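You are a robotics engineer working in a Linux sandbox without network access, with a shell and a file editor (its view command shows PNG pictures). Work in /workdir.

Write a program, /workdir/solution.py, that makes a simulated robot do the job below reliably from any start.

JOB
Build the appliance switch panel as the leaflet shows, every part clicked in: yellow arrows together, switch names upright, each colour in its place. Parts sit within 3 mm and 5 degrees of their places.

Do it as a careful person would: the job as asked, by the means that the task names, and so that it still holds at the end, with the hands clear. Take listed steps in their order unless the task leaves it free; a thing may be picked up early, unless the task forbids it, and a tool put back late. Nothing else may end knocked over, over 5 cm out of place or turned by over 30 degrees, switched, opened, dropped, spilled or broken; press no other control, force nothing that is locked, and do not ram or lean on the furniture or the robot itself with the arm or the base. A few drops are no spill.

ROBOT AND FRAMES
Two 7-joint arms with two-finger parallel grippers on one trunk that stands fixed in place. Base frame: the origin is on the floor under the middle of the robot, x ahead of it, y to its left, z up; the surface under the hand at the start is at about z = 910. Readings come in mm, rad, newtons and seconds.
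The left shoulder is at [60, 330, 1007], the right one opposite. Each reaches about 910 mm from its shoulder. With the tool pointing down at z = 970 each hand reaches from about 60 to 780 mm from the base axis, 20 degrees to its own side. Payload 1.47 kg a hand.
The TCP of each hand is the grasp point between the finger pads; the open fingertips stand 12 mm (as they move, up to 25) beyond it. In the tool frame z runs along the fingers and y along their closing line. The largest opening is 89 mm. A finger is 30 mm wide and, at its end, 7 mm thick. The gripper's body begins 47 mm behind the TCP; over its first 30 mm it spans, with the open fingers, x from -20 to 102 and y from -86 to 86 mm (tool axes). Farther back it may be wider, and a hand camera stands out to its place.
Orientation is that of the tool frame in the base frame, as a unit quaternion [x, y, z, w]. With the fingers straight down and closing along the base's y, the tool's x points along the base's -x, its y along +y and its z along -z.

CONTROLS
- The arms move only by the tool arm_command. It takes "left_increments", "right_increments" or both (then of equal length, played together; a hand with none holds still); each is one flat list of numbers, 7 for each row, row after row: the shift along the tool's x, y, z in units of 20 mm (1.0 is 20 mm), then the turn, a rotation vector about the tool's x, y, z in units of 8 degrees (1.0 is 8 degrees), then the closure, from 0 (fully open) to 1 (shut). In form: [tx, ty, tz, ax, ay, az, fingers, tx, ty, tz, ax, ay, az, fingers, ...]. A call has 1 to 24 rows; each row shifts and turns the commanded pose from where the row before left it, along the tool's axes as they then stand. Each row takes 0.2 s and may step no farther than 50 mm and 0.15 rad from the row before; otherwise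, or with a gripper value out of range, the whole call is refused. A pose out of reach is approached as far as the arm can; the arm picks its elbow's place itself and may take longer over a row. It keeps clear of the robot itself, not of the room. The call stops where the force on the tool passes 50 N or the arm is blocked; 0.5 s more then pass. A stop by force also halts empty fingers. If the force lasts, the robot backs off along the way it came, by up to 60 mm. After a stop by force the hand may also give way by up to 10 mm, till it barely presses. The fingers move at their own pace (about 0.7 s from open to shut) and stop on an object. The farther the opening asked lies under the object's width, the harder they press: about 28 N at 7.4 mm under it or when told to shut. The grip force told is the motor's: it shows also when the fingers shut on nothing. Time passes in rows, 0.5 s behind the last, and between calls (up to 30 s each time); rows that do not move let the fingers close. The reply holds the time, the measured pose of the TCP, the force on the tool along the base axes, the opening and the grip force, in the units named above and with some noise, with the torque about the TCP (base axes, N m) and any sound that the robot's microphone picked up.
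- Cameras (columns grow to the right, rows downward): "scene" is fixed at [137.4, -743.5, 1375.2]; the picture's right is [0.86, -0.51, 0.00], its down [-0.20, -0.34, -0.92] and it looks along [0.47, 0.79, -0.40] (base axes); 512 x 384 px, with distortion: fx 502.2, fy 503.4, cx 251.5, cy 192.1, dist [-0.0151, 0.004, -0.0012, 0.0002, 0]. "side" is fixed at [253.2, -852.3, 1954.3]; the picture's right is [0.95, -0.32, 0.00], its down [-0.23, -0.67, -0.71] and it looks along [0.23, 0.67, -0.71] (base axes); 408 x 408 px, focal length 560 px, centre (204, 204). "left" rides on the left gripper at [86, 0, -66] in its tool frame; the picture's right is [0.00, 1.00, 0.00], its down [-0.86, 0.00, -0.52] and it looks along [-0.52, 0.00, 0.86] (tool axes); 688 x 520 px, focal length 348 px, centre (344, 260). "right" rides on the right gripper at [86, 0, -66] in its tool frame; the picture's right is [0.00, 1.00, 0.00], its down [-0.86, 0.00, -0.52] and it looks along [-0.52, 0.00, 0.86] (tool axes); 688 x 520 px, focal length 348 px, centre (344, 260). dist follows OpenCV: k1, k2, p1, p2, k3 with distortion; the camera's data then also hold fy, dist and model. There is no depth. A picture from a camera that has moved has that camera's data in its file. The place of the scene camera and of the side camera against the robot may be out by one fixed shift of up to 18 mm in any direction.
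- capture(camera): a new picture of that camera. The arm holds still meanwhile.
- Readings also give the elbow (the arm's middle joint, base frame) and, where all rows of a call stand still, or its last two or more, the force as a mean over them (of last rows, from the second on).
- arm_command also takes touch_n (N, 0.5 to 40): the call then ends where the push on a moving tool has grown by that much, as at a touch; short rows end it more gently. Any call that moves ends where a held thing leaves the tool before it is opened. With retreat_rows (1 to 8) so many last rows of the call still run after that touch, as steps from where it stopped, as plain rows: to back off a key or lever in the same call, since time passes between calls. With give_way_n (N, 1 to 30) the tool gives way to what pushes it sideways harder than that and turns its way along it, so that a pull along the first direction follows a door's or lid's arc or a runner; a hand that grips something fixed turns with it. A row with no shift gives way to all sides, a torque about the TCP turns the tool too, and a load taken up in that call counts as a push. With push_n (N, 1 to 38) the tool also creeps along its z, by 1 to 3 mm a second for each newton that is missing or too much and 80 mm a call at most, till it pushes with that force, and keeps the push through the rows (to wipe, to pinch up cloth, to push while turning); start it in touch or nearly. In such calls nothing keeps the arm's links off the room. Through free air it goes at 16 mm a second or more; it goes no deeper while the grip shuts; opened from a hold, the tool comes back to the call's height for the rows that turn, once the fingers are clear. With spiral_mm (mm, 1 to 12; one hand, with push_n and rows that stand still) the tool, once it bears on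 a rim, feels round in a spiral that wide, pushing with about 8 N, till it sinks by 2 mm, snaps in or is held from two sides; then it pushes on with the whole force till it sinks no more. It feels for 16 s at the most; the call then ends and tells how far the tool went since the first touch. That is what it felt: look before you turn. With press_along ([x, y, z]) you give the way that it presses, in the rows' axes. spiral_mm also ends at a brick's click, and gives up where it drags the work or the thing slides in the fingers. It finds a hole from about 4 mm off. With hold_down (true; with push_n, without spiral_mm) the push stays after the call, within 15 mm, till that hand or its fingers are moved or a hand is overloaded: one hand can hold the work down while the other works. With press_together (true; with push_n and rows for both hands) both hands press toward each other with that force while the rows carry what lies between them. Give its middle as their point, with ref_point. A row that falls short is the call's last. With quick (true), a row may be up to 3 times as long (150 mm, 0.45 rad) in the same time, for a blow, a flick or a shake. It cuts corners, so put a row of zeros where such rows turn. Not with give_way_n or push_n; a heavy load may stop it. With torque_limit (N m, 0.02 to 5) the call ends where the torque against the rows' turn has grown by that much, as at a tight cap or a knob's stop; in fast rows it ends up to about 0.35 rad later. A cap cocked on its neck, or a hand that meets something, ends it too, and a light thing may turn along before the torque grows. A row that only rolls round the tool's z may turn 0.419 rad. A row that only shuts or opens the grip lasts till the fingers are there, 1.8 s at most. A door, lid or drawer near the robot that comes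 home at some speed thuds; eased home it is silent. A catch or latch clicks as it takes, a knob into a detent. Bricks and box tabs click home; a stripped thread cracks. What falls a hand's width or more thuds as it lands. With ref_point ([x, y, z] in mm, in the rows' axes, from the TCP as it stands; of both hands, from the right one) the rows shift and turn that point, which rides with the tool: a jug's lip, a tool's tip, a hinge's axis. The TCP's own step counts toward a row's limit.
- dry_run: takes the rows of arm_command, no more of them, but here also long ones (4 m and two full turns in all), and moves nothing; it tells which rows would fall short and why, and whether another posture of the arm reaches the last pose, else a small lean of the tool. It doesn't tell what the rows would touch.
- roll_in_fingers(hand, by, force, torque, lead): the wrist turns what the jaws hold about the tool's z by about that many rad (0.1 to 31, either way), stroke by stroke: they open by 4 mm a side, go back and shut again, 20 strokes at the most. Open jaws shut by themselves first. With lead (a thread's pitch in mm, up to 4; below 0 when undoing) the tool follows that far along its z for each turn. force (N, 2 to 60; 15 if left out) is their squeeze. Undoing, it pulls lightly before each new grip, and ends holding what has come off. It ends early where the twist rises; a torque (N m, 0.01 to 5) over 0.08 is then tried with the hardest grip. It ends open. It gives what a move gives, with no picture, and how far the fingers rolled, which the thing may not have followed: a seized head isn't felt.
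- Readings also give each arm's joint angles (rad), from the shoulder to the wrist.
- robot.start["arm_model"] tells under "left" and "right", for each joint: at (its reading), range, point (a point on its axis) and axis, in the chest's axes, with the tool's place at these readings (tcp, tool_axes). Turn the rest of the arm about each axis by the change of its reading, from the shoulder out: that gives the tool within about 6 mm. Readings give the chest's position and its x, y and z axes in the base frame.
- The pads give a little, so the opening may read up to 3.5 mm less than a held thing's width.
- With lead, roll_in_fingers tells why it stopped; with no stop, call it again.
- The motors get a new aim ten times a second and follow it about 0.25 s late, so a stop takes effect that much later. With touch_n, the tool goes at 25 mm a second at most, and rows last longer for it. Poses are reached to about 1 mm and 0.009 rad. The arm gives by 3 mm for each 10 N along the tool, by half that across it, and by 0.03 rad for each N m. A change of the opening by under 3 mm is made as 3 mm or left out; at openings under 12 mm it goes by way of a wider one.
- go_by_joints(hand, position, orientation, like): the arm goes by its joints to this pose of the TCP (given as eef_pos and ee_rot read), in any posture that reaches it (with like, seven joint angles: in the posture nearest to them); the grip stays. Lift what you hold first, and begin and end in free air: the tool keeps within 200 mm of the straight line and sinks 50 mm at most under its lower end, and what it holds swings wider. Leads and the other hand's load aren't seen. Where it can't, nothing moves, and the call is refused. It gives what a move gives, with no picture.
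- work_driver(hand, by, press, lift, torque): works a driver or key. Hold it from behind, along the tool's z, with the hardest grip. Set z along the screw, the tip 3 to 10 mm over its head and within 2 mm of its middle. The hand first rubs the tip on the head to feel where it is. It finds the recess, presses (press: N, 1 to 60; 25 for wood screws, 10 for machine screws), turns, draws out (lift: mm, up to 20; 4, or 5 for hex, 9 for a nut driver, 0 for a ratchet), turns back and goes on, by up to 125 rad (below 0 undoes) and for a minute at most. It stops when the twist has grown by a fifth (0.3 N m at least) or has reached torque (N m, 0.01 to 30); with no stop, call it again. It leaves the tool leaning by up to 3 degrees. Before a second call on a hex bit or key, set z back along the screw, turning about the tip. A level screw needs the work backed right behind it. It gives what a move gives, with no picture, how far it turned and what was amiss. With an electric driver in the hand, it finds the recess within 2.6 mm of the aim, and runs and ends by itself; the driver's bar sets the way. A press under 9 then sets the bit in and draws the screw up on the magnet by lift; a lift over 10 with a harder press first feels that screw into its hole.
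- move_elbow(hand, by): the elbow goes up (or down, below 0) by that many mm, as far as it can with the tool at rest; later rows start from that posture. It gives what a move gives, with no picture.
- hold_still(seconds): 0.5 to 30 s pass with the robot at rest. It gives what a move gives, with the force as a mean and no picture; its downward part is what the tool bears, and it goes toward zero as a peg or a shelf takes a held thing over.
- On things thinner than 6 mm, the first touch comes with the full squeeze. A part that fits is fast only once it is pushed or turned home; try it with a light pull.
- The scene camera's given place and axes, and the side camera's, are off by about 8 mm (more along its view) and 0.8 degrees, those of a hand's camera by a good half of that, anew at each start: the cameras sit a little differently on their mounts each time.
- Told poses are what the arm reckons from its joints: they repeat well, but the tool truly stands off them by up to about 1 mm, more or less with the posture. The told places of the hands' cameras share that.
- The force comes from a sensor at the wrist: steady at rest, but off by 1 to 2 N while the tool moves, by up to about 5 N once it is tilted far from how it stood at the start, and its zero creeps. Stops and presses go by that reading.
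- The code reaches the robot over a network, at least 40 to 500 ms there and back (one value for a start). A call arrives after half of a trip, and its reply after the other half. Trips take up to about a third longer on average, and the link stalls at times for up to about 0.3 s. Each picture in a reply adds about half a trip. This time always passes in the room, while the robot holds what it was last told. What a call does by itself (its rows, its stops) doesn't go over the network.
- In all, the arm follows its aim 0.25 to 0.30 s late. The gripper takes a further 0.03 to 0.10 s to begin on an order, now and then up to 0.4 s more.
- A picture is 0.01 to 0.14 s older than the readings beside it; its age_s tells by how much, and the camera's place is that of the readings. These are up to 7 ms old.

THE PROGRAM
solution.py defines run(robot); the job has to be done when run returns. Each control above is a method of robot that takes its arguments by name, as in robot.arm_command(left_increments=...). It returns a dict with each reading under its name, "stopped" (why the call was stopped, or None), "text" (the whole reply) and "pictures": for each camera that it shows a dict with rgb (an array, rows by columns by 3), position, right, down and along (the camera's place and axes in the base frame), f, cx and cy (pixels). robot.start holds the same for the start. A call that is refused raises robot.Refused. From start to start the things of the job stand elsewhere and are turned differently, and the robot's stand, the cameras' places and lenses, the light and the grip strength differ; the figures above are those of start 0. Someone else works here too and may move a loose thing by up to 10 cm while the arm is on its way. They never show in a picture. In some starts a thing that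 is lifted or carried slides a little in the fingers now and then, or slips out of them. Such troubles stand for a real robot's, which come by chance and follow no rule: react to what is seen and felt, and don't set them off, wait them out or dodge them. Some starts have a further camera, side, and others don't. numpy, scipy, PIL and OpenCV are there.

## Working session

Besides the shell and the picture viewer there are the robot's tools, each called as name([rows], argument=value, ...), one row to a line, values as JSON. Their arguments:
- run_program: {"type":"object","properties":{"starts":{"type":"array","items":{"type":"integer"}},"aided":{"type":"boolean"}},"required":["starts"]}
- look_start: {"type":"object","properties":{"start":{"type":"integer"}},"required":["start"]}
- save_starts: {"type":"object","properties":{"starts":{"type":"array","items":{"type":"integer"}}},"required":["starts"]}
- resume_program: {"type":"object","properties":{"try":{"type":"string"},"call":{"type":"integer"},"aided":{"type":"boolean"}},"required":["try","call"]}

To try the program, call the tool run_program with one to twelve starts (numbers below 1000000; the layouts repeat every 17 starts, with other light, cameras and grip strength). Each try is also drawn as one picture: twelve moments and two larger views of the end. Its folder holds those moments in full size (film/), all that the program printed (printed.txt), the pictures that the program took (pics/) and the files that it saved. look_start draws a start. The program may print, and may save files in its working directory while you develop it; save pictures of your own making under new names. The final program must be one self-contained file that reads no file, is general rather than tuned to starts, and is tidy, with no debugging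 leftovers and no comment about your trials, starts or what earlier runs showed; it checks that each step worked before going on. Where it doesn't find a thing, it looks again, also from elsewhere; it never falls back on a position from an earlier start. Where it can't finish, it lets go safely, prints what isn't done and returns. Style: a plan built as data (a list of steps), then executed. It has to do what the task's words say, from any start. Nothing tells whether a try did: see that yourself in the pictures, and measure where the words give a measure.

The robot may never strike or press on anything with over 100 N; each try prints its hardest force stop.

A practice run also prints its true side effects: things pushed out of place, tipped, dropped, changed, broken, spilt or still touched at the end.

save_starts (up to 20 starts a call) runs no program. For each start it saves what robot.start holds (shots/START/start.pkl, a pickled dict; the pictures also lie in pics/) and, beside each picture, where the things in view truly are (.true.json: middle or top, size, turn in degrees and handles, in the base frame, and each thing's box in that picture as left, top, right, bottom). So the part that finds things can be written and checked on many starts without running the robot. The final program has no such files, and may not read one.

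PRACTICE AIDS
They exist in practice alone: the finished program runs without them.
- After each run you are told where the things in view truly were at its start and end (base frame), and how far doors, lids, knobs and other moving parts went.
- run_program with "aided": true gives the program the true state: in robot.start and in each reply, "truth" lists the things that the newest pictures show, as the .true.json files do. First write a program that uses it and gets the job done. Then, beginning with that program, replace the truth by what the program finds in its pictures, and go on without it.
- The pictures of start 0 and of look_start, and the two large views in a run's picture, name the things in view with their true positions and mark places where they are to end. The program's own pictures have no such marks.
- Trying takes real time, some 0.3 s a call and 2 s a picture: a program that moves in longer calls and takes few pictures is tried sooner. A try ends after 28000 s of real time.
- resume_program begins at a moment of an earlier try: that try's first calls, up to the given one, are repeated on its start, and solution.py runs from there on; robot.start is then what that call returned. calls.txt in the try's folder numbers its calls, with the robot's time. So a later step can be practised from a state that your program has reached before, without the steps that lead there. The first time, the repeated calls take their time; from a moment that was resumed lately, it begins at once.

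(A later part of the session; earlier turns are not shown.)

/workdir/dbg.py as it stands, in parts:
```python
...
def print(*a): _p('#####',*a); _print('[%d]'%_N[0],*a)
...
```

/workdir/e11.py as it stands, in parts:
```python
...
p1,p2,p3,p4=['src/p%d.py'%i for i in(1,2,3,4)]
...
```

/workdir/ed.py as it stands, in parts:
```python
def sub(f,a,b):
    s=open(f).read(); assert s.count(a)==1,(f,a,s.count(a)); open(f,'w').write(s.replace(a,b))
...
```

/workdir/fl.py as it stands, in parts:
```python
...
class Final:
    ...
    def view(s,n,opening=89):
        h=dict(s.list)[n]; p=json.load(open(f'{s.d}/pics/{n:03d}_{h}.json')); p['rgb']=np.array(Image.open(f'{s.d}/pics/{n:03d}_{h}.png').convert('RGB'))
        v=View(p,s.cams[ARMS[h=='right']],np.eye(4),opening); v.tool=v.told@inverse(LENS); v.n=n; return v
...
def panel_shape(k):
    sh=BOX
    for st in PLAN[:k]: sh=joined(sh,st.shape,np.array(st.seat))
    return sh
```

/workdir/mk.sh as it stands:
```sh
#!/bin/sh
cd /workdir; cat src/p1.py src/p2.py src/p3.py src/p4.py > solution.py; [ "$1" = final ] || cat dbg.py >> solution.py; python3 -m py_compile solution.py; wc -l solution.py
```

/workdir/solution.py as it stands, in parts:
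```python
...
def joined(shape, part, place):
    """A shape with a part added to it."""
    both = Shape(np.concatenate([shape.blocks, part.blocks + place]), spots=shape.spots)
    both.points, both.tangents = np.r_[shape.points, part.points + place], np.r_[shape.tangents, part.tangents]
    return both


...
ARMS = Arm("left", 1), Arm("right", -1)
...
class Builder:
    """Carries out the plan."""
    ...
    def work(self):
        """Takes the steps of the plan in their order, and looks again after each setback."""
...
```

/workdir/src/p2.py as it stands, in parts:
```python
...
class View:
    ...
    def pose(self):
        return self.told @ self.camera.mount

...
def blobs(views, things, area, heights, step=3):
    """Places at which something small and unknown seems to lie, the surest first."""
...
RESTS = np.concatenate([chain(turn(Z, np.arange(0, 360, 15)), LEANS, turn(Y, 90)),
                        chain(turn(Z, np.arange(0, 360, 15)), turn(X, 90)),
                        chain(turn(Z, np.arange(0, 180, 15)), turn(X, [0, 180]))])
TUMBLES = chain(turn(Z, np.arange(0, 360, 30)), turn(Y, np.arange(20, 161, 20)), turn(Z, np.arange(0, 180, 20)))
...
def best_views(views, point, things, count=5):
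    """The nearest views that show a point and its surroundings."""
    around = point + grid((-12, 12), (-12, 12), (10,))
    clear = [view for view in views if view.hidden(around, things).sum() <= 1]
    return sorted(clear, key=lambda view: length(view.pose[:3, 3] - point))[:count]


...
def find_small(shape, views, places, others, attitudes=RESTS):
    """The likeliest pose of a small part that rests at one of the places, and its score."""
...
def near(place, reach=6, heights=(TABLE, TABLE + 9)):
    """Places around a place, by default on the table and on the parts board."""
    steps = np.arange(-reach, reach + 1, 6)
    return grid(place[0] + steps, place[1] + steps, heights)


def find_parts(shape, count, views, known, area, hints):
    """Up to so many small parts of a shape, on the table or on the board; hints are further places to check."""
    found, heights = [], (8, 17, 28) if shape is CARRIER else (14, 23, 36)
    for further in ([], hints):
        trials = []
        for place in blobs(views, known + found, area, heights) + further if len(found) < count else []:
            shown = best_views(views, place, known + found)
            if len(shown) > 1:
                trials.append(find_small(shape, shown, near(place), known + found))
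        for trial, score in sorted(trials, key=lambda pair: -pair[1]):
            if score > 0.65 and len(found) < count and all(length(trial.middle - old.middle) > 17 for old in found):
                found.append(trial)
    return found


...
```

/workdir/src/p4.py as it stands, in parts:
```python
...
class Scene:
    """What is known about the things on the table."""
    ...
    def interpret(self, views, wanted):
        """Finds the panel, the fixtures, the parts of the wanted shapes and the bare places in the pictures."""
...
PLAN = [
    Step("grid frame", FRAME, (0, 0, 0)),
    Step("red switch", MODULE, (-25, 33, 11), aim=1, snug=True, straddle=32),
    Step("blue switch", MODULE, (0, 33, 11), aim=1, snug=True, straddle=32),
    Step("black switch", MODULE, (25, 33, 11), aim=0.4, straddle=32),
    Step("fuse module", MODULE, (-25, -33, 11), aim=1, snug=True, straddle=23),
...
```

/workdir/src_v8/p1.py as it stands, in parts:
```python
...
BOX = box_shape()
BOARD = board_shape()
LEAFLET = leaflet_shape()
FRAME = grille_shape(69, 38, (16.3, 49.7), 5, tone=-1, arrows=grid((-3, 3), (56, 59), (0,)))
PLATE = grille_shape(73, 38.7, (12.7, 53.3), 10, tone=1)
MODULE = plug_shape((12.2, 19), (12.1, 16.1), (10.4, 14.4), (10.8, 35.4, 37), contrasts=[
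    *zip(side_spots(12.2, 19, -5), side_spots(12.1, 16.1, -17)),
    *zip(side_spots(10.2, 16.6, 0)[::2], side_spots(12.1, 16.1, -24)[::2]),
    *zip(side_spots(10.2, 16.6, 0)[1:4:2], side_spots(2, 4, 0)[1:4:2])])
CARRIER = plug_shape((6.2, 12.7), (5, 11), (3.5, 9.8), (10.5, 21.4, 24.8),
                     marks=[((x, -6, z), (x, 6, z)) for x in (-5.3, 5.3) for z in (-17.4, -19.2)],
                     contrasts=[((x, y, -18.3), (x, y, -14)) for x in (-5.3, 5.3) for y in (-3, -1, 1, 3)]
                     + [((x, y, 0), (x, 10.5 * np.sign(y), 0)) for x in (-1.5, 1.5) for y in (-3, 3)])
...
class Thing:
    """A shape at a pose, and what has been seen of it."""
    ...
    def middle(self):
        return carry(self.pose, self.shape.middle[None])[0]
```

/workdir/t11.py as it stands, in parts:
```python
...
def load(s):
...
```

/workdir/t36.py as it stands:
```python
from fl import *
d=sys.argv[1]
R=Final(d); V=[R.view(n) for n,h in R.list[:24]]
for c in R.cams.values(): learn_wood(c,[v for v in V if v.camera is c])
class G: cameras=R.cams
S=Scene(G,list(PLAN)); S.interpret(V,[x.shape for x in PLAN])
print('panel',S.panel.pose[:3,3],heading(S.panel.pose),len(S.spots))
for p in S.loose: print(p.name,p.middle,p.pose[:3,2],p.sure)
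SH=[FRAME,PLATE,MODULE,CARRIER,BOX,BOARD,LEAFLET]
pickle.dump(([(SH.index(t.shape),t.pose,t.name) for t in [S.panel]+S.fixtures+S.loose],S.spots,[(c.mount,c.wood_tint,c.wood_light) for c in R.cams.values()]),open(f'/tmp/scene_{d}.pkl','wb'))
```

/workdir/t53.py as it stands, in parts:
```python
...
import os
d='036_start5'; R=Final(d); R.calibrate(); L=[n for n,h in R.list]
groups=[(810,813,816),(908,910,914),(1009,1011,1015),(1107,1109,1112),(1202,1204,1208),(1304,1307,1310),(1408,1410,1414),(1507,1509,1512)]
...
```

```bash
cd /workdir; export OMP_NUM_THREADS=1 OPENBLAS_NUM_THREADS=1; python3 t36.py 036_start5 | cut -c1-80; cat > t55.py <<'E'
from fl import *
d='036_start5'; SH=[FRAME,PLATE,MODULE,CARRIER,BOX,BOARD,LEAFLET]
R=Final(d); L=[n for n,h in R.list]
for a in (731,830,926,1027,1125,1226):
    th,spots,cams=pickle.load(open(f'/tmp/scene_{d}.pkl','rb')); th=[Thing(SH[i],p,n) for i,p,n in th]
    for c,x in zip(R.cams.values(),cams): c.mount,c.wood_tint,c.wood_light=x
    class G: cameras=R.cams
    sc=Scene(G,list(PLAN[6:])); sc.panel,sc.fixtures,sc.loose,sc.spots=th[0],th[1:3],[t for t in th[3:] if t.shape not in(FRAME,MODULE)],spots
    sc.panel.shape=panel_shape(6); k=L.index(a)
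    V=[R.view(n) for n in L[k:k+28]]; t0=time.time()
    sc.interpret(V,[x.shape for x in PLAN[6:]])
    print(a,'%.0f'%(time.time()-t0),[(p.name[:5],p.middle.round().tolist()) for p in sc.loose]); t0=time.time()
    known=[sc.panel,sc.fixtures[1],sc.loose[0]]; m=sc.fixtures[0].pose[1,3]
    for shape,kn,hs in ((MODULE,known,(14,23,36)),(CARRIER,known+sc.loose[1:],(8,17,28))):
        out=[]
        for place in blobs(V,kn,((190,860),(m-570,800)),hs):
            shown=best_views(V,place,kn)
            if len(shown)>1:
                f,s=find_small(shape,shown,near(place),kn,TUMBLES); f0,s0=find_small(shape,shown,near(place),kn); out.append((round(float(s),2),round(float(s0),2),f.middle.round().tolist()))
        print('   ',len(out),sorted(out)[::-1][:3],'%.0f'%(time.time()-t0),flush=True)
E
timeout 500 python3 t55.py
```

```text
panel [ 471.9  -69.3 1003.4] 92.38768676194489 315
grid frame [556.4 158.1 935.4] [-0.  0.  1.] False
face plate [ 555.4 -266.4  937.1] [-0. -0.  1.] False
 [710.5 -70.7 930.8] [ 1. -0.  0.] False
 [ 747.5 -403.2  926.7] [-0.2 -1.   0. ] False
 [ 697.6 -257.   931.2] [ 0.6 -0.8  0. ] False
 [617.9 355.6 922. ] [ 1.  -0.2  0. ] False
black switch [ 738.5 -140.4  928.6] [-0.6 -0.8  0.2] False
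 [664.1  49.5 931.1] [0.1 1.  0. ] False
brown fuse carrier [517.  360.9 915.7] [ 0.8 -0.6  0.2] False
red fuse carrier [746.5 286.6 920.8] [-0.3  0.9  0.2] False
black fuse carrier [661.8 321.7 916.3] [1.  0.3 0.2] False
731 21 [('face ', [556.0, -266.0, 937.0]), ('brown', [517.0, 361.0, 916.0]), ('red f', [747.0, 287.0, 920.0]), ('black', [662.0, 321.0, 916.0])]
    4 [(0.4, 0.37, [745.0, 290.0, 934.0]), (0.38, 0.36, [657.0, 325.0, 930.0]), (0.27, 0.3, [743.0, 284.0, 930.0])] 7
    0 [] 8
830 22 [('face ', [556.0, -266.0, 937.0]), ('brown', [517.0, 361.0, 916.0]), ('red f', [748.0, 286.0, 921.0]), ('black', [662.0, 322.0, 916.0])]
    5 [(0.43, 0.41, [318.0, -621.0, 931.0]), (0.38, 0.39, [751.0, 285.0, 932.0]), (0.37, 0.35, [746.0, 289.0, 930.0])] 8
    0 [] 9
926 19 [('face ', [556.0, -266.0, 937.0]), ('brown', [517.0, 361.0, 915.0]), ('red f', [747.0, 287.0, 920.0]), ('black', [662.0, 322.0, 916.0])]
    4 [(0.39, 0.38, [744.0, 291.0, 935.0]), (0.36, 0.33, [654.0, 325.0, 929.0]), (0.32, 0.29, [512.0, 366.0, 922.0])] 7
    0 [] 8
1027 19 [('face ', [556.0, -266.0, 937.0]), ('brown', [517.0, 361.0, 916.0]), ('red f', [747.0, 286.0, 919.0]), ('black', [663.0, 322.0, 916.0])]
    4 [(0.4, 0.39, [387.0, -622.0, 933.0]), (0.37, 0.43, [739.0, 290.0, 928.0]), (0.37, 0.35, [665.0, 327.0, 927.0])] 6
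    0 [] 6
1125 21 [('face ', [556.0, -266.0, 937.0]), ('brown', [517.0, 361.0, 916.0]), ('red f', [748.0, 286.0, 920.0]), ('black', [662.0, 321.0, 916.0])]
    5 [(0.43, 0.45, [345.0, -622.0, 931.0]), (0.41, 0.39, [750.0, 283.0, 934.0]), (0.35, 0.36, [654.0, 318.0, 927.0])] 8
    1 [(0.43, 0.39, [367.0, -620.0, 915.0])] 9
1226 19 [('face ', [556.0, -266.0, 937.0]), ('brown', [517.0, 362.0, 915.0]), ('red f', [747.0, 286.0, 921.0]), ('black', [663.0, 321.0, 916.0])]
    5 [(0.44, 0.42, [744.0, 289.0, 931.0]), (0.42, 0.39, [383.0, -623.0, 931.0]), (0.41, 0.41, [357.0, -623.0, 930.0])] 7
    1 [(0.47, 0.46, [376.0, -618.0, 924.0])] 8
```

```bash
cd /workdir; export OMP_NUM_THREADS=1 OPENBLAS_NUM_THREADS=1; cat > e47.py <<'E'
from ed import *
P2='src/p2.py'
sub(P2,"    for further in ([], hints):\n","    for further, attitudes in ([], RESTS), (hints, RESTS), (hints, TUMBLES):\n")
sub(P2,"trials.append(find_small(shape, shown, near(place), known + found))","trials.append(find_small(shape, shown, near(place), known + found, attitudes))")
E
python3 e47.py; awk 'length>120{print FILENAME": "FNR}' src/*.py; cat > mkrs.py <<'E'
# builds a solution.py that resumes after a setback: mkrs.py RUN steps_done arm panel_x panel_y panel_yaw
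import sys,pickle,os,numpy as np
d,k,arm=sys.argv[1],int(sys.argv[2]),int(sys.argv[3])
th,spots,cams=pickle.load(open(f'/tmp/scene_{d}.pkl','rb'))
ST=dict(cams=[(m.tolist(),t.tolist(),float(l)) for m,t,l in cams],things=[(i,p.tolist(),n) for i,p,n in th[:3]+[t for t in th[3:] if t[0] in (1,3)]])
os.system('./mk.sh')
open('solution.py','a').write(f'''
_ST={ST!r}
def _run(robot):
    b=Builder(robot); rig,sc=b.rig,b.scene; A=np.array; SH=[FRAME,PLATE,MODULE,CARRIER,BOX,BOARD,LEAFLET]
    for c,x in zip(rig.cameras.values(),_ST['cams']): c.mount,c.wood_tint,c.wood_light=A(x[0]),A(x[1],np.float32),np.float32(x[2])
    th=[Thing(SH[i],A(p),n) for i,p,n in _ST['things']]; sc.panel,sc.fixtures,sc.loose=th[0],th[1:3],th[3:]; sc.panel.sure=True
    for st in PLAN[:{k}]: sc.panel.shape=joined(sc.panel.shape,st.shape,A(st.seat))
    del b.undone[:{k}]; rig.arm=ARMS[{arm}]; rig.asked[rig.arm]=0
    sv=Scene.survey; Scene.survey=lambda s,again:sv(s,True)
    b.work(); print('undone',len(b.undone))
''')
E
python3 mkrs.py 036_start5 6 0; sed -n '660,678p' runs/036_start5/calls.txt | tr '\n' '|'
```

```text
1903 solution.py
660 1012.3 s go_by_joints|661 1014.0 s go_by_joints|662 1015.5 s go_by_joints|663 1016.9 s arm_command|664 1017.0 s capture|665 1019.3 s arm_command|666 1021.1 s go_by_joints|667 1022.7 s go_by_joints|668 1022.8 s capture|669 1023.8 s arm_command|670 1027.4 s arm_command|671 1028.6 s arm_command|672 1030.0 s arm_command|673 1031.9 s go_by_joints|674 1034.2 s go_by_joints|675 1035.5 s arm_command|676 1037.3 s arm_command|677 1039.7 s go_by_joints|678 1039.8 s capture|
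```

resume_program(try="036_start5", call=674, aided=true)

```text
start 5: the program ran to its end; ended at 2072 s after 639 calls; force stops 0; side effects: none; picture: runs/037_start5/film.png
truly, at the start (base frame, mm): back box block middle [473.0, -68.0, 961.0], turned 92.0 degrees; grid frame middle [556.0, 160.0, 935.0], turned -90.0 degrees; red switch module middle [618.0, 356.0, 922.0], turned 167.0 degrees; blue switch module middle [665.0, 53.0, 931.0], turned -97.0 degrees; black switch module middle [738.0, -141.0, 930.0], turned 1.0 degrees; fuse module middle [711.0, -70.0, 931.0], turned 180.0 degrees; fuse module middle [698.0, -256.0, 931.0], turned 127.0 degrees; fuse module middle [748.0, -402.0, 927.0], turned -4.0 degrees; face plate middle [556.0, -265.0, 938.0], turned -90.0 degrees; brown fuse carrier middle [516.0, 362.0, 917.0], turned 144.0 degrees; black fuse carrier middle [661.0, 324.0, 917.0], turned -165.0 degrees; red fuse carrier middle [745.0, 289.0, 921.0], turned -9.0 degrees; switch parts board middle [596.0, -50.0, 921.0], turned -90.0 degrees
truly, at the end (base frame, mm): back box block middle [480.0, -64.0, 961.0], turned 88.0 degrees; grid frame middle [480.0, -64.0, 1002.0], turned 87.0 degrees; red switch module middle [445.0, -88.0, 998.0], turned 87.0 degrees; blue switch module middle [447.0, -63.0, 998.0], turned 87.0 degrees; black switch module middle [448.0, -38.0, 998.0], turned 88.0 degrees; fuse module middle [512.0, -66.0, 997.0], turned -93.0 degrees; fuse module middle [511.0, -91.0, 997.0], turned -93.0 degrees; fuse module middle [514.0, -41.0, 997.0], turned -93.0 degrees; face plate middle [480.0, -64.0, 1009.0], turned -93.0 degrees; brown fuse carrier middle [511.0, -91.0, 1014.0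], turned -92.0 degrees; black fuse carrier middle [513.0, -66.0, 1014.0], turned -92.0 degrees; red fuse carrier middle [514.0, -41.0, 1014.0], turned -93.0 degrees
[122] The fuse module is clicked in.
[137] Setback: the part slipped out of the fingers.
[245] The face plate left the fingers over its seat.
[258] The face plate is clicked in.
[313] Setback: the part slipped out of the fingers.
[478] The brown fuse carrier is clicked in.
[559] The black fuse carrier is clicked in.
[636] The red fuse carrier is clicked in.
[639] undone 0
MB 668 cpu 157 calls [639, 144] real 3696
```

```bash
cd /workdir; grep -v '    c' runs/037_start5/dbg.txt | cut -c1-190 | head -150
```

```text
1691 let_go
1853 interpret
1881   mounts [array([-0.9, -1.3,  2.6, -0. ,  0. , -0.2]), array([ 0.9,  2.5, -4.7, -0. ,  0.1, -0.4])] spots 317
1881     [477.5 -65.8 967.4] 89 0.84 TRUE back box block d[-0.5 -0.8  0.9] tilt 0/0 yaw 89.0/89.0
1881    face plate [ 555.9 -266.4  937.4] 90 0.89 TRUE face plate d[-0.1 -1.4 -0.6] tilt 0/0 yaw 90.1/-90.0
1881    brown fuse carrier [517.  361.4 914.9] -38 0.81 TRUE brown fuse carrier d[ 1.  -0.6 -2.1] tilt 80/81 yaw -38.4/144.0
1881    red fuse carrier [747.7 286.3 919.8] 175 0.82 TRUE red fuse carrier d[ 1.7 -2.7 -1.2] tilt 78/78 yaw 175.1/-8.0
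1881    black fuse carrier [662.6 321.6 916.8] 1 0.84 TRUE black fuse carrier d[ 1.6 -2.4 -0.2] tilt 79/81 yaw 1.0/-165.0
1881     [596.1 -51.4 921.4] -90 0.90 
1881     [ 913.8  -70.2 1023.6] -86 0.43 
1881 search fuse module
1959   found [('', array([ 508.1,  -41.7, 1020.4]))]
1959 inspect 
2006   -> fuse module True  [ 507.6  -41.3 1021.1] z [-0.26, -0.54, 0.8] agr [98.5 92.3] TRUE fuse module d[-0.4 -0.3  0.1] tilt 37/37 yaw -87.6/-88.0
2006 next_move fuse module fuse module
2006   MOVE fuse module HOME right cost 0.3 w 38/50  tilt 37 -> 0 [ 510.8  -41.6 1015.6]
2006 pick fuse module
2018   align pick [ 0.5 -0.6  0.  -0.   0.  -0.1] agr 1.00 TRUE fuse module d[ 0.1 -0.9  0.1] tilt 37/37 yaw -87.7/-88.0
2037 insert fuse module fuse module
2046   hold [-0.1 -0.   0.1  0.1  0.4 -0. ] agr 1.00 TRUE fuse module d[-0.3  0.  -0.1] tilt 1/0 yaw -90.9/-91.0
2046   panel [ 0.7  0.2 -0.4 -0.   0.  -0.4] agr 0.95 TRUE back box block d[ 0.2 -0.7  0.5] tilt 0/0 yaw 88.6/89.0
2109 press fuse module fuse module
2109 ##### The fuse module is clicked in.
2109 inspect face plate
2120   -> face plate True  [ 556.9 -266.2  937.3] z [0.01, 0.0, 1.0] agr [97.9 92.7] TRUE face plate d[ 0.9 -1.2 -0.7] tilt 0/0 yaw 90.2/-90.0
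2120 next_move face plate face plate
2120   MOVE face plate HOME right cost 0.0 w 26/42  tilt 0 -> -0 [ 478.1  -65.9 1014. ]
2120 pick face plate
2129   align pick [-0.5  0.7 -0.1  0.1  0.1 -0.2] agr 0.99 TRUE face plate d[ 0.4 -0.4 -0.8] tilt 0/0 yaw 90.0/-90.0
2143 ##### Setback: the part slipped out of the fingers.
2143 let_go
2297 interpret
2311   mounts [array([-0.9, -1.3,  2.6, -0. ,  0. , -0.2]), array([ 0.9,  2.5, -4.7, -0. ,  0.1, -0.4])] spots 317
2311     [477.4 -65.6 967.2] 89 0.86 TRUE back box block d[-0.6 -0.6  0.7] tilt 0/0 yaw 88.9/89.0
2311    face plate [ 555.8 -266.3  937.6] 90 0.88 TRUE face plate d[-0.2 -1.3 -0.4] tilt 0/0 yaw 89.8/-90.0
2311    brown fuse carrier [517.1 361.4 914.9] -42 0.83 TRUE brown fuse carrier d[ 1.1 -0.6 -2.1] tilt 80/81 yaw -42.1/144.0
2311    red fuse carrier [747.2 286.7 921.1] 174 0.84 TRUE red fuse carrier d[ 1.2 -2.3  0.1] tilt 80/78 yaw 174.3/-8.0
2311    black fuse carrier [662.6 321.4 917. ] 6 0.82 TRUE black fuse carrier d[ 1.6 -2.6  0. ] tilt 78/81 yaw 5.8/-165.0
2311     [596.1 -51.4 921.4] -90 0.92 
2311     [ 913.8  -70.2 1023.6] -86 0.47 
2311 inspect face plate
2343   -> face plate True  [ 556.  -267.1  939.2] z [-0.02, 0.01, 1.0] agr [88.5 85.4] TRUE face plate d[ 0.  -2.1  1.2] tilt 1/0 yaw 89.5/-90.0
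2343 next_move face plate face plate
2343   MOVE face plate HOME right cost 0.0 w 26/42  tilt 1 -> -0 [ 477.5  -65.8 1014.2]
2343 pick face plate
2348   align pick [-0.1  0.8 -0.3  0.1 -0.2  0.1] agr 0.85 TRUE face plate d[-0.  -1.3  0.9] tilt 1/0 yaw 89.6/-90.0
2366 insert face plate face plate
2375   hold [-0.2 -0.1  7.  -0.7 -0.7 -0. ] agr 0.77 TRUE face plate d[-0.  -0.3 -0.4] tilt 1/1 yaw 88.9/-91.0
2375   panel [ 0.4  1.   0.1 -0.   0.   0.1] agr 0.97 TRUE back box block d[-0.3  0.3  0.8] tilt 0/0 yaw 89.0/89.0
2390 ##### The face plate left the fingers over its seat.
2392 press face plate face plate
2437 ##### The face plate is clicked in.
2437 inspect brown fuse carrier
2459   -> brown fuse carrier True red 0.54 [516.  360.7 917.9] z [0.8, -0.59, 0.12] agr [96.8 90.5] TRUE brown fuse carrier d[ 0.  -1.3  0.9] tilt 83/81 yaw -40.7/144.0
2459 inspect black fuse carrier
2469   -> black fuse carrier True red 0.36 [660.8 321.3 917.3] z [0.95, 0.25, 0.16] agr [85.7 87.8] TRUE black fuse carrier d[-0.2 -2.7  0.3] tilt 81/81 yaw 13.4/-165.0
2469 inspect red fuse carrier
2480   -> red fuse carrier True red 1.44 [747.3 286.4 923.4] z [-0.31, 0.93, 0.19] agr [94.1 85.3] TRUE red fuse carrier d[ 1.3 -2.6  2.4] tilt 79/78 yaw 171.2/-8.0
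2480 next_move brown fuse carrier brown fuse carrier
2481   MOVE brown fuse carrier up left cost 3.1 w 25/39  tilt -16 -> 68 [ 515.5 -261.1  943.7]
2481 pick brown fuse carrier
2520   align pick [-0.3 -0.4 -0.1  0.  -0.  -0. ] agr 1.00 TRUE brown fuse carrier d[-0.3 -1.7  0.9] tilt 83/81 yaw -40.6/144.0
2532 set_down brown fuse carrier
2546   hold [-0.9  0.2  0.   0.   0.4 -0.2] agr 0.86 TRUE brown fuse carrier d[-1.4 -1.5  1. ] tilt 1/3 yaw 0.2/-179.0
2559 inspect brown fuse carrier
2578   -> brown fuse carrier True red 0.52 [ 516.6 -261.2  932.3] z [0.01, -0.01, 1.0] agr [98.1 94.6] TRUE brown fuse carrier d[-0.4 -2.2  1.3] tilt 1/0 yaw 2.9/-178.0
2578 next_move brown fuse carrier brown fuse carrier
2579   MOVE brown fuse carrier HOME right cost 0.0 w 26/38  tilt -1 -> 0 [ 510.5  -90.4 1026.1]
2579 pick brown fuse carrier
2583   align pick [-0.5  1.8  0.  -0.1 -0.1 -0.3] agr 0.97 TRUE brown fuse carrier d[-0.9 -0.4  1.3] tilt 1/0 yaw 2.6/-178.0
2595 insert brown fuse carrier brown fuse carrier
2602 ##### Setback: the part slipped out of the fingers.
2602 let_go
2743 interpret
2763   mounts [array([-0.9, -1.3,  2.6, -0. ,  0. , -0.2]), array([ 0.9,  2.5, -4.7, -0. ,  0.1, -0.4])] spots 317
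2763     [477.8 -65.3 967.1] 89 0.84 TRUE back box block d[-0.2 -0.2  0.6] tilt 1/0 yaw 88.7/89.0
2763    red fuse carrier [747.7 286.6 920.3] 171 0.90 TRUE red fuse carrier d[ 1.7 -2.4 -0.7] tilt 78/78 yaw 171.4/-8.0
2763    black fuse carrier [662.8 321.1 916.6] 2 0.84 TRUE black fuse carrier d[ 1.8 -2.9 -0.4] tilt 78/81 yaw 1.9/-165.0
2763     [596.1 -51.4 921.4] -90 0.93 
2763     [ 913.8  -70.2 1023.6] -86 0.42 
2763 search brown fuse carrier
2841   found [('', array([ 456.9,  -83.9, 1024.7]))]
2841 inspect 
2894   -> brown fuse carrier True red 0.49 [ 456.3  -83.8 1025.7] z [-0.03, 0.99, 0.13] agr [95.6 71.6] TRUE brown fuse carrier d[-0.7 -1.8  2.7] tilt 83/83 yaw 146.1/-34.0
2894 inspect black fuse carrier
2906   -> black fuse carrier True red 0.32 [660.9 321.5 917.5] z [0.94, 0.27, 0.2] agr [87.9 74.3] TRUE black fuse carrier d[-0.1 -2.5  0.5] tilt 79/81 yaw 8.6/-165.0
2906 inspect red fuse carrier
2922   -> red fuse carrier True red 1.47 [746.5 286.7 921.6] z [-0.3, 0.93, 0.2] agr [86.8 47.1] TRUE red fuse carrier d[ 0.5 -2.3  0.6] tilt 79/78 yaw 172.9/-8.0
2922 next_move brown fuse carrier brown fuse carrier
2923   MOVE brown fuse carrier up left cost 3.0 w 25/39  tilt -61 -> 23 [ 515.5 -261.1  943.7]
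2923 pick brown fuse carrier
2933   align pick [-0.7  2.  -0.4  0.1 -0.1 -0.3] agr 0.73 TRUE brown fuse carrier d[-1.4  0.2  2.2] tilt 83/83 yaw 145.2/-34.0
2950 set_down brown fuse carrier
2966   hold [-4.   0.2  9.2 -0.1  0.9 -0. ] agr 0.77 TRUE brown fuse carrier d[-0.8  1.4 -6. ] tilt 1/2 yaw -80.2/99.0
2979 inspect brown fuse carrier
2994   -> brown fuse carrier True red 0.55 [ 516.4 -262.1  932.5] z [-0.06, -0.1, 0.99] agr [94.4 86.5] TRUE brown fuse carrier d[-0.6 -0.1  1.5] tilt 7/0 yaw -79.4/100.0
2994 next_move brown fuse carrier brown fuse carrier
2994   MOVE brown fuse carrier HOME right cost 0.0 w 26/38  tilt 7 -> -1 [ 510.3  -91.7 1025.8]
2994 pick brown fuse carrier
3003   align pick [ 0.1 -0.1 -0.1 -0.1  0.1  0.4] agr 1.00 TRUE brown fuse carrier d[-0.6 -0.2  1.4] tilt 7/0 yaw -79.0/100.0
3014 insert brown fuse carrier brown fuse carrier
3032   panel [-0.   1.3 -0.3 -0.2 -0.1 -0.1] agr 0.94 TRUE back box block d[-0.2  0.9  0.3] tilt 0/0 yaw 88.6/89.0
3050   felt [-0.  -0.   2.7]
3142 press brown fuse carrier brown fuse carrier
3142 ##### The brown fuse carrier is clicked in.
3142 next_move black fuse carrier black fuse carrier
3144   MOVE black fuse carrier lying left cost 3.3 w 25/41  tilt -11 -> 0 [504.4 158.9 925.1]
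3144 pick black fuse carrier
3169   align pick [ 1.  -0.5 -0.1  0.  -0.  -0. ] agr 0.88 TRUE black fuse carrier d[ 0.9 -3.   0.4] tilt 79/81 yaw 8.6/-165.0
3182 set_down black fuse carrier
3195   hold [-0.   0.6  0.2  0.1  1.9 -0.1] agr 0.84 TRUE black fuse carrier d[-0.5  0.1 -0.3] tilt 90/92 yaw -86.9/143.0
3208 inspect black fuse carrier
3216   -> black fuse carrier True red 0.29 [518.4 158.7 925.7] z [-1.0, -0.03, 0.05] agr [76.1 87.8] TRUE black fuse carrier d[-0.6 -0.3 -0.3] tilt 87/81 yaw -170.1/0.0
3216 next_move black fuse carrier black fuse carrier
3217   MOVE black fuse carrier up right cost 2.7 w 25/39  tilt 64 -> -23 [ 515.5 -261.1  943.7]
3217 pick black fuse carrier
3235   align pick [ 0.2 -0.9 -0.   0.  -0.  -0.9] agr 0.95 TRUE black fuse carrier d[-0.4 -1.4 -0.3] tilt 87/81 yaw -171.3/0.0
3248 set_down black fuse carrier
3267   hold [ 0.1  0.1  0.3  0.  -1.8 -0.1] agr 0.90 TRUE black fuse carrier d[-0.2  1.4  0.2] tilt 2/5 yaw 80.3/-100.0
3279 inspect black fuse carrier
3287   -> black fuse carrier True red 0.23 [ 515.9 -260.7  931.7] z [-0.0, 0.02, 1.0] agr [89.4 92.5] TRUE black fuse carrier d[-0.1  0.3  0.7] tilt 1/0 yaw 80.4/-101.0
3287 next_move black fuse carrier black fuse carrier
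3287   MOVE black fuse carrier HOME right cost 0.0 w 26/38  tilt 1 -> -0 [ 510.8  -65.3 1025.8]
3287 pick black fuse carrier
3295   align pick [ 0.3 -1.3 -0.1  0.   0.  -0.4] agr 1.00 TRUE black fuse carrier d[ 0.1 -1.   0.6] tilt 1/0 yaw 80.1/-101.0
3307 insert black fuse carrier black fuse carrier
3320   panel [-1.2 -0.2  0.   0.  -0.  -0.3] agr 0.94 TRUE back box block d[-0.4  1.8  0.3] tilt 0/0 yaw 88.4/89.0
3341   felt [0.  0.  0.8]
3394 press black fuse carrier black fuse carrier
3394 ##### The black fuse carrier is clicked in.
3394 next_move red fuse carrier red fuse carrier
3397   MOVE red fuse carrier lying left cost 2.0 w 25/41  tilt 53 -> -15 [504.6 156.7 931.6]
3397 pick red fuse carrier
3419   align pick [-0.  -0.1  0.1  0.1 -0.1  1.2] agr 0.88 TRUE red fuse carrier d[ 0.7 -2.3  0.7] tilt 79/78 yaw 174.0/-8.0
3430 set_down red fuse carrier
3439   hold [-0.4  0.1 -1.   0.4  1.  -0.2] agr 0.86 TRUE red fuse carrier d[ 0.3 -0.6  1.7] tilt 90/89 yaw -80.0/101.0
3451 inspect red fuse carrier
3459   -> red fuse carrier True red 1.25 [519.3 158.9 932.9] z [-0.98, -0.16, 0.14] agr [83.8 93.2] TRUE red fuse carrier d[ 1.3 -2.1  0.9] tilt 82/81 yaw -80.8/100.0
3459 next_move red fuse carrier red fuse carrier
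3460   MOVE red fuse carrier up left cost 1.4 w 12/26  tilt -30 -> 52 [516.8 158.9 943.7]
3460 pick red fuse carrier
3475   align pick [ 0.9 -0.4  0.1  0.  -0.1  0.9] agr 0.95 TRUE red fuse carrier d[ 2.2 -2.3  1. ] tilt 82/81 yaw -79.9/100.0
3486 set_down red fuse carrier
3496   hold [-1.6 -0.2  2.1  0.1  2.1 -0. ] agr 0.80 TRUE red fuse carrier d[ 0.5 -1.1 -3. ] tilt 2/1 yaw 19.9/-161.0
3509 inspect red fuse carrier
3519   -> red fuse carrier True red 1.25 [518.2 158.4 933.1] z [-0.15, -0.02, 0.99] agr [96.  77.5] TRUE red fuse carrier d[ 1.2 -1.6  2.1] tilt 9/0 yaw 19.9/-160.0
3519 next_move red fuse carrier red fuse carrier
3520   MOVE red fuse carrier HOME left cost 0.0 w 26/38  tilt -9 -> -0 [ 510.3  -40.7 1026. ]
3520 pick red fuse carrier
3531   align pick [-1.2  0.  -0.2  0.  -0.1  0.8] agr 1.00 TRUE red fuse carrier d[ 0.  -1.5  1.9] tilt 9/0 yaw 20.7/-160.0
```

```bash
cd /workdir; ./mk.sh final; rm -rf src_v9; cp -r src src_v9; md5sum solution.py; tail -12 solution.py; awk 'length>120' solution.py | wc -l
```

```text
1788 solution.py
a9291efa6330a20c1abd1523619312f5  solution.py
            rig.rise(40)
        if rig.load:
            self.set_down(*self.origin[:2])


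def run(robot):
    builder = Builder(robot)
    builder.work()
    if builder.undone:
        print("Not done: " + ", ".join(step.name for step in builder.undone) + ".")
    else:
        print("The panel is built.")
0
```

run_program(starts=[116,117,118,119,120,121], aided=false)

```text
start 116: the program ran to its end; ended at 1852 s after 970 calls; force stops 0; side effects: none; picture: runs/038_start116/film.png
truly, at the start (base frame, mm): back box block middle [628.0, -62.0, 961.0], turned 166.0 degrees; grid frame middle [556.0, 160.0, 935.0], turned -90.0 degrees; red switch module middle [713.0, 259.0, 931.0], turned 148.0 degrees; blue switch module middle [686.0, 100.0, 939.0], turned -90.0 degrees; black switch module middle [697.0, 147.0, 931.0], turned -63.0 degrees; fuse module middle [686.0, -205.0, 937.0], turned -90.0 degrees; fuse module middle [703.0, -268.0, 931.0], turned -104.0 degrees; fuse module middle [472.0, -109.0, 931.0], turned 33.0 degrees; face plate middle [556.0, -265.0, 938.0], turned -90.0 degrees; brown fuse carrier middle [631.0, 358.0, 917.0], turned -144.0 degrees; black fuse carrier middle [665.0, 257.0, 926.0], turned -69.0 degrees; red fuse carrier middle [580.0, 326.0, 917.0], turned 172.0 degrees; switch parts board middle [596.0, -50.0, 921.0], turned -90.0 degrees
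truly, at the end (base frame, mm): back box block middle [624.0, -56.0, 961.0], turned 164.0 degrees; grid frame middle [624.0, -56.0, 1002.0], turned 165.0 degrees; red switch module middle [640.0, -95.0, 998.0], turned 164.0 degrees; blue switch module middle [616.0, -88.0, 998.0], turned 165.0 degrees; black switch module middle [591.0, -82.0, 998.0], turned 165.0 degrees; fuse module middle [657.0, -31.0, 997.0], turned 165.0 degrees; fuse module middle [633.0, -25.0, 997.0], turned 165.0 degrees; fuse module middle [609.0, -18.0, 997.0], turned -16.0 degrees; face plate middle [624.0, -56.0, 1009.0], turned -15.0 degrees; brown fuse carrier middle [657.0, -31.0, 1014.0], turned 167.0 degrees; black fuse carrier middle [633.0, -24.0, 1014.0], turned -15.0 degrees; red fuse carrier middle [609.0, -18.0, 1014.0], turned -15.0 degrees
The grid frame is clicked in.
The red switch is clicked in.
Setback: the blue switch is no longer there.
The blue switch is clicked in.
The black switch is clicked in.
The fuse module is clicked in.
The fuse module is clicked in.
The fuse module is clicked in.
The face plate is clicked in.
The brown fuse carrier is clicked in.
The black fuse carrier is clicked in.
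Setback: the fingers did not close on the part.
The red fuse carrier is clicked in.
The panel is built.

start 117: the program ran to its end; ended at 1620 s after 774 calls; force stops 0; side effects: none; picture: runs/038_start117/film.png
truly, at the start (base frame, mm): back box block middle [572.0, -58.0, 961.0], turned -86.0 degrees; grid frame middle [532.0, 149.0, 935.0], turned -86.0 degrees; red switch module middle [626.0, 318.0, 928.0], turned 94.0 degrees; blue switch module middle [713.0, -211.0, 931.0], turned -138.0 degrees; black switch module middle [668.0, 102.0, 931.0], turned -57.0 degrees; fuse module middle [728.0, -3.0, 928.0], turned 5.0 degrees; fuse module middle [691.0, -266.0, 937.0], turned -86.0 degrees; fuse module middle [581.0, -385.0, 931.0], turned 143.0 degrees; face plate middle [562.0, -275.0, 938.0], turned -86.0 degrees; brown fuse carrier middle [685.0, 287.0, 926.0], turned -41.0 degrees; black fuse carrier middle [721.0, 196.0, 917.0], turned -5.0 degrees; red fuse carrier middle [567.0, 371.0, 917.0], turned 60.0 degrees; switch parts board middle [587.0, -57.0, 921.0], turned -86.0 degrees
truly, at the end (base frame, mm): back box block middle [565.0, -44.0, 961.0], turned -91.0 degrees; grid frame middle [565.0, -44.0, 1002.0], turned -90.0 degrees; red switch module middle [599.0, -19.0, 998.0], turned -91.0 degrees; blue switch module middle [598.0, -44.0, 998.0], turned -91.0 degrees; black switch module middle [598.0, -69.0, 998.0], turned -90.0 degrees; fuse module middle [532.0, -69.0, 997.0], turned 90.0 degrees; fuse module middle [533.0, -19.0, 997.0], turned -90.0 degrees; fuse module middle [532.0, -44.0, 997.0], turned 89.0 degrees; face plate middle [565.0, -44.0, 1009.0], turned 90.0 degrees; brown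 fuse carrier middle [533.0, -19.0, 1014.0], turned 91.0 degrees; black fuse carrier middle [533.0, -44.0, 1014.0], turned 89.0 degrees; red fuse carrier middle [533.0, -69.0, 1014.0], turned 91.0 degrees
The grid frame is clicked in.
The red switch is clicked in.
The blue switch is clicked in.
The black switch is clicked in.
The fuse module is clicked in.
The fuse module is clicked in.
The fuse module is clicked in.
The face plate is clicked in.
The brown fuse carrier is clicked in.
The black fuse carrier is clicked in.
The red fuse carrier is clicked in.
The panel is built.

start 118: the program ran to its end; ended at 1475 s after 894 calls; force stops 0; side effects: none; picture: runs/038_start118/film.png
truly, at the start (base frame, mm): back box block middle [443.0, -43.0, 959.0], turned -5.0 degrees; grid frame middle [556.0, 160.0, 935.0], turned -90.0 degrees; red switch module middle [632.0, 333.0, 926.0], turned 77.0 degrees; blue switch module middle [701.0, 53.0, 931.0], turned 52.0 degrees; black switch module middle [663.0, 148.0, 931.0], turned -30.0 degrees; fuse module middle [745.0, -16.0, 928.0], turned 0.0 degrees; fuse module middle [692.0, -187.0, 931.0], turned -49.0 degrees; fuse module middle [728.0, -377.0, 931.0], turned -126.0 degrees; face plate middle [556.0, -265.0, 938.0], turned -90.0 degrees; brown fuse carrier middle [693.0, 256.0, 926.0], turned -22.0 degrees; black fuse carrier middle [642.0, 366.0, 917.0], turned -118.0 degrees; red fuse carrier middle [558.0, 348.0, 917.0], turned -165.0 degrees; switch parts board middle [596.0, -50.0, 921.0], turned -90.0 degrees
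truly, at the end (base frame, mm): back box block middle [443.0, -44.0, 959.0], turned -5.0 degrees; grid frame middle [441.0, -44.0, 999.0], turned -5.0 degrees; red switch module middle [419.0, -9.0, 994.0], turned -5.0 degrees; blue switch module middle [444.0, -11.0, 996.0], turned -5.0 degrees; black switch module middle [469.0, -13.0, 997.0], turned -6.0 degrees; fuse module middle [438.0, -77.0, 994.0], turned 175.0 degrees; fuse module middle [413.0, -74.0, 992.0], turned 175.0 degrees; fuse module middle [463.0, -79.0, 995.0], turned 175.0 degrees; face plate middle [440.0, -44.0, 1006.0], turned 175.0 degrees; brown fuse carrier middle [412.0, -75.0, 1009.0], turned 174.0 degrees; black fuse carrier middle [437.0, -77.0, 1011.0], turned 175.0 degrees; red fuse carrier middle [462.0, -79.0, 1012.0], turned 176.0 degrees
The grid frame is clicked in.
The red switch is clicked in.
The blue switch is clicked in.
The black switch is clicked in.
The fuse module is clicked in.
The fuse module is clicked in.
Setback: the part slipped out of the fingers.
The fuse module is clicked in.
The face plate is clicked in.
The brown fuse carrier is clicked in.
The black fuse carrier is clicked in.
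The red fuse carrier is clicked in.
The panel is built.

start 119: the program ran to its end; ended at 1242 s after 770 calls; force stops 0; side effects: none; picture: runs/038_start119/film.png
truly, at the start (base frame, mm): back box block middle [476.0, -39.0, 961.0], turned 165.0 degrees; grid frame middle [518.0, 183.0, 935.0], turned -91.0 degrees; red switch module middle [674.0, 275.0, 931.0], turned -4.0 degrees; blue switch module middle [704.0, 22.0, 927.0], turned -2.0 degrees; black switch module middle [681.0, 173.0, 931.0], turned -178.0 degrees; fuse module middle [695.0, -130.0, 929.0], turned -1.0 degrees; fuse module middle [696.0, -221.0, 929.0], turned -1.0 degrees; fuse module middle [757.0, -299.0, 922.0], turned 83.0 degrees; face plate middle [509.0, -242.0, 938.0], turned -91.0 degrees; brown fuse carrier middle [523.0, 347.0, 921.0], turned 53.0 degrees; black fuse carrier middle [735.0, 383.0, 917.0], turned 50.0 degrees; red fuse carrier middle [608.0, 400.0, 917.0], turned -79.0 degrees; switch parts board middle [554.0, -28.0, 921.0], turned -91.0 degrees
truly, at the end (base frame, mm): back box block middle [476.0, -29.0, 961.0], turned 164.0 degrees; grid frame middle [476.0, -29.0, 1002.0], turned 164.0 degrees; red switch module middle [491.0, -68.0, 998.0], turned 164.0 degrees; blue switch module middle [467.0, -61.0, 998.0], turned 164.0 degrees; black switch module middle [443.0, -54.0, 998.0], turned 164.0 degrees; fuse module middle [509.0, -4.0, 997.0], turned -17.0 degrees; fuse module middle [485.0, 2.0, 997.0], turned -16.0 degrees; fuse module middle [461.0, 9.0, 997.0], turned -16.0 degrees; face plate middle [476.0, -29.0, 1009.0], turned -15.0 degrees; brown fuse carrier middle [509.0, -5.0, 1014.0], turned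 164.0 degrees; black fuse carrier middle [485.0, 2.0, 1014.0], turned -14.0 degrees; red fuse carrier middle [461.0, 9.0, 1014.0], turned 164.0 degrees
The grid frame is clicked in.
The red switch is clicked in.
The blue switch is clicked in.
The black switch is clicked in.
The fuse module is clicked in.
The fuse module is clicked in.
The fuse module is clicked in.
The face plate is clicked in.
The brown fuse carrier is clicked in.
The black fuse carrier is clicked in.
The red fuse carrier is clicked in.
The panel is built.

start 120: the program ran to its end; ended at 1383 s after 757 calls; force stops 0; side effects: none; picture: runs/038_start120/film.png
truly, at the start (base frame, mm): back box block middle [601.0, -66.0, 961.0], turned -89.0 degrees; grid frame middle [572.0, 144.0, 935.0], turned -89.0 degrees; red switch module middle [751.0, 351.0, 922.0], turned 136.0 degrees; blue switch module middle [713.0, 113.0, 931.0], turned 95.0 degrees; black switch module middle [762.0, 36.0, 928.0], turned 1.0 degrees; fuse module middle [749.0, -199.0, 931.0], turned 17.0 degrees; fuse module middle [705.0, -258.0, 931.0], turned -101.0 degrees; fuse module middle [661.0, -415.0, 931.0], turned -20.0 degrees; face plate middle [581.0, -281.0, 938.0], turned -89.0 degrees; brown fuse carrier middle [619.0, 281.0, 931.0], turned 169.0 degrees; black fuse carrier middle [728.0, 232.0, 926.0], turned -32.0 degrees; red fuse carrier middle [611.0, 377.0, 917.0], turned 121.0 degrees; switch parts board middle [616.0, -66.0, 921.0], turned -89.0 degrees
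truly, at the end (base frame, mm): back box block middle [601.0, -68.0, 961.0], turned -90.0 degrees; grid frame middle [601.0, -68.0, 1002.0], turned -90.0 degrees; red switch module middle [634.0, -43.0, 998.0], turned -90.0 degrees; blue switch module middle [634.0, -68.0, 998.0], turned -90.0 degrees; black switch module middle [634.0, -93.0, 998.0], turned -90.0 degrees; fuse module middle [568.0, -93.0, 997.0], turned 90.0 degrees; fuse module middle [568.0, -68.0, 997.0], turned 90.0 degrees; fuse module middle [568.0, -43.0, 997.0], turned 90.0 degrees; face plate middle [601.0, -68.0, 1009.0], turned 90.0 degrees; brown fuse carrier middle [568.0, -43.0, 1014.0], turned -88.0 degrees; black fuse carrier middle [568.0, -68.0, 1014.0], turned 92.0 degrees; red fuse carrier middle [568.0, -93.0, 1014.0], turned 89.0 degrees
The grid frame is clicked in.
The red switch is clicked in.
The blue switch is clicked in.
The black switch is clicked in.
The fuse module is clicked in.
The fuse module is clicked in.
The fuse module is clicked in.
The face plate is clicked in.
The brown fuse carrier is clicked in.
The black fuse carrier is clicked in.
The red fuse carrier is clicked in.
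The panel is built.

start 121: the program ran to its end; ended at 1830 s after 974 calls; force stops 0; side effects: none; picture: runs/038_start121/film.png
truly, at the start (base frame, mm): back box block middle [563.0, -88.0, 961.0], turned 174.0 degrees; grid frame middle [537.0, 141.0, 935.0], turned -88.0 degrees; red switch module middle [722.0, 179.0, 929.0], turned 2.0 degrees; blue switch module middle [721.0, -110.0, 931.0], turned 95.0 degrees; black switch module middle [676.0, 123.0, 931.0], turned 15.0 degrees; fuse module middle [682.0, -219.0, 937.0], turned -88.0 degrees; fuse module middle [666.0, -267.0, 931.0], turned 16.0 degrees; fuse module middle [741.0, -341.0, 929.0], turned 2.0 degrees; face plate middle [554.0, -284.0, 938.0], turned -88.0 degrees; brown fuse carrier middle [626.0, 335.0, 917.0], turned 71.0 degrees; black fuse carrier middle [655.0, 380.0, 917.0], turned 2.0 degrees; red fuse carrier middle [646.0, 244.0, 926.0], turned -57.0 degrees; switch parts board middle [585.0, -68.0, 921.0], turned -88.0 degrees
truly, at the end (base frame, mm): back box block middle [559.0, -87.0, 961.0], turned 175.0 degrees; grid frame middle [559.0, -87.0, 1002.0], turned 175.0 degrees; red switch module middle [581.0, -122.0, 998.0], turned 175.0 degrees; blue switch module middle [556.0, -120.0, 998.0], turned 175.0 degrees; black switch module middle [531.0, -118.0, 998.0], turned 175.0 degrees; fuse module middle [587.0, -56.0, 997.0], turned 175.0 degrees; fuse module middle [562.0, -54.0, 997.0], turned -5.0 degrees; fuse module middle [537.0, -52.0, 997.0], turned -5.0 degrees; face plate middle [559.0, -87.0, 1009.0], turned -6.0 degrees; brown fuse carrier middle [587.0, -56.0, 1014.0], turned -3.0 degrees; black fuse carrier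 middle [562.0, -54.0, 1014.0], turned -6.0 degrees; red fuse carrier middle [537.0, -52.0, 1014.0], turned -6.0 degrees
The grid frame is clicked in.
The red switch is clicked in.
Setback: the part slipped out of the fingers.
Setback: the blue switch is not where it was.
The blue switch is clicked in.
The black switch is clicked in.
The fuse module is clicked in.
The fuse module is clicked in.
The fuse module is clicked in.
The face plate is clicked in.
The brown fuse carrier is clicked in.
The black fuse carrier is clicked in.
The red fuse carrier is clicked in.
The panel is built.
```

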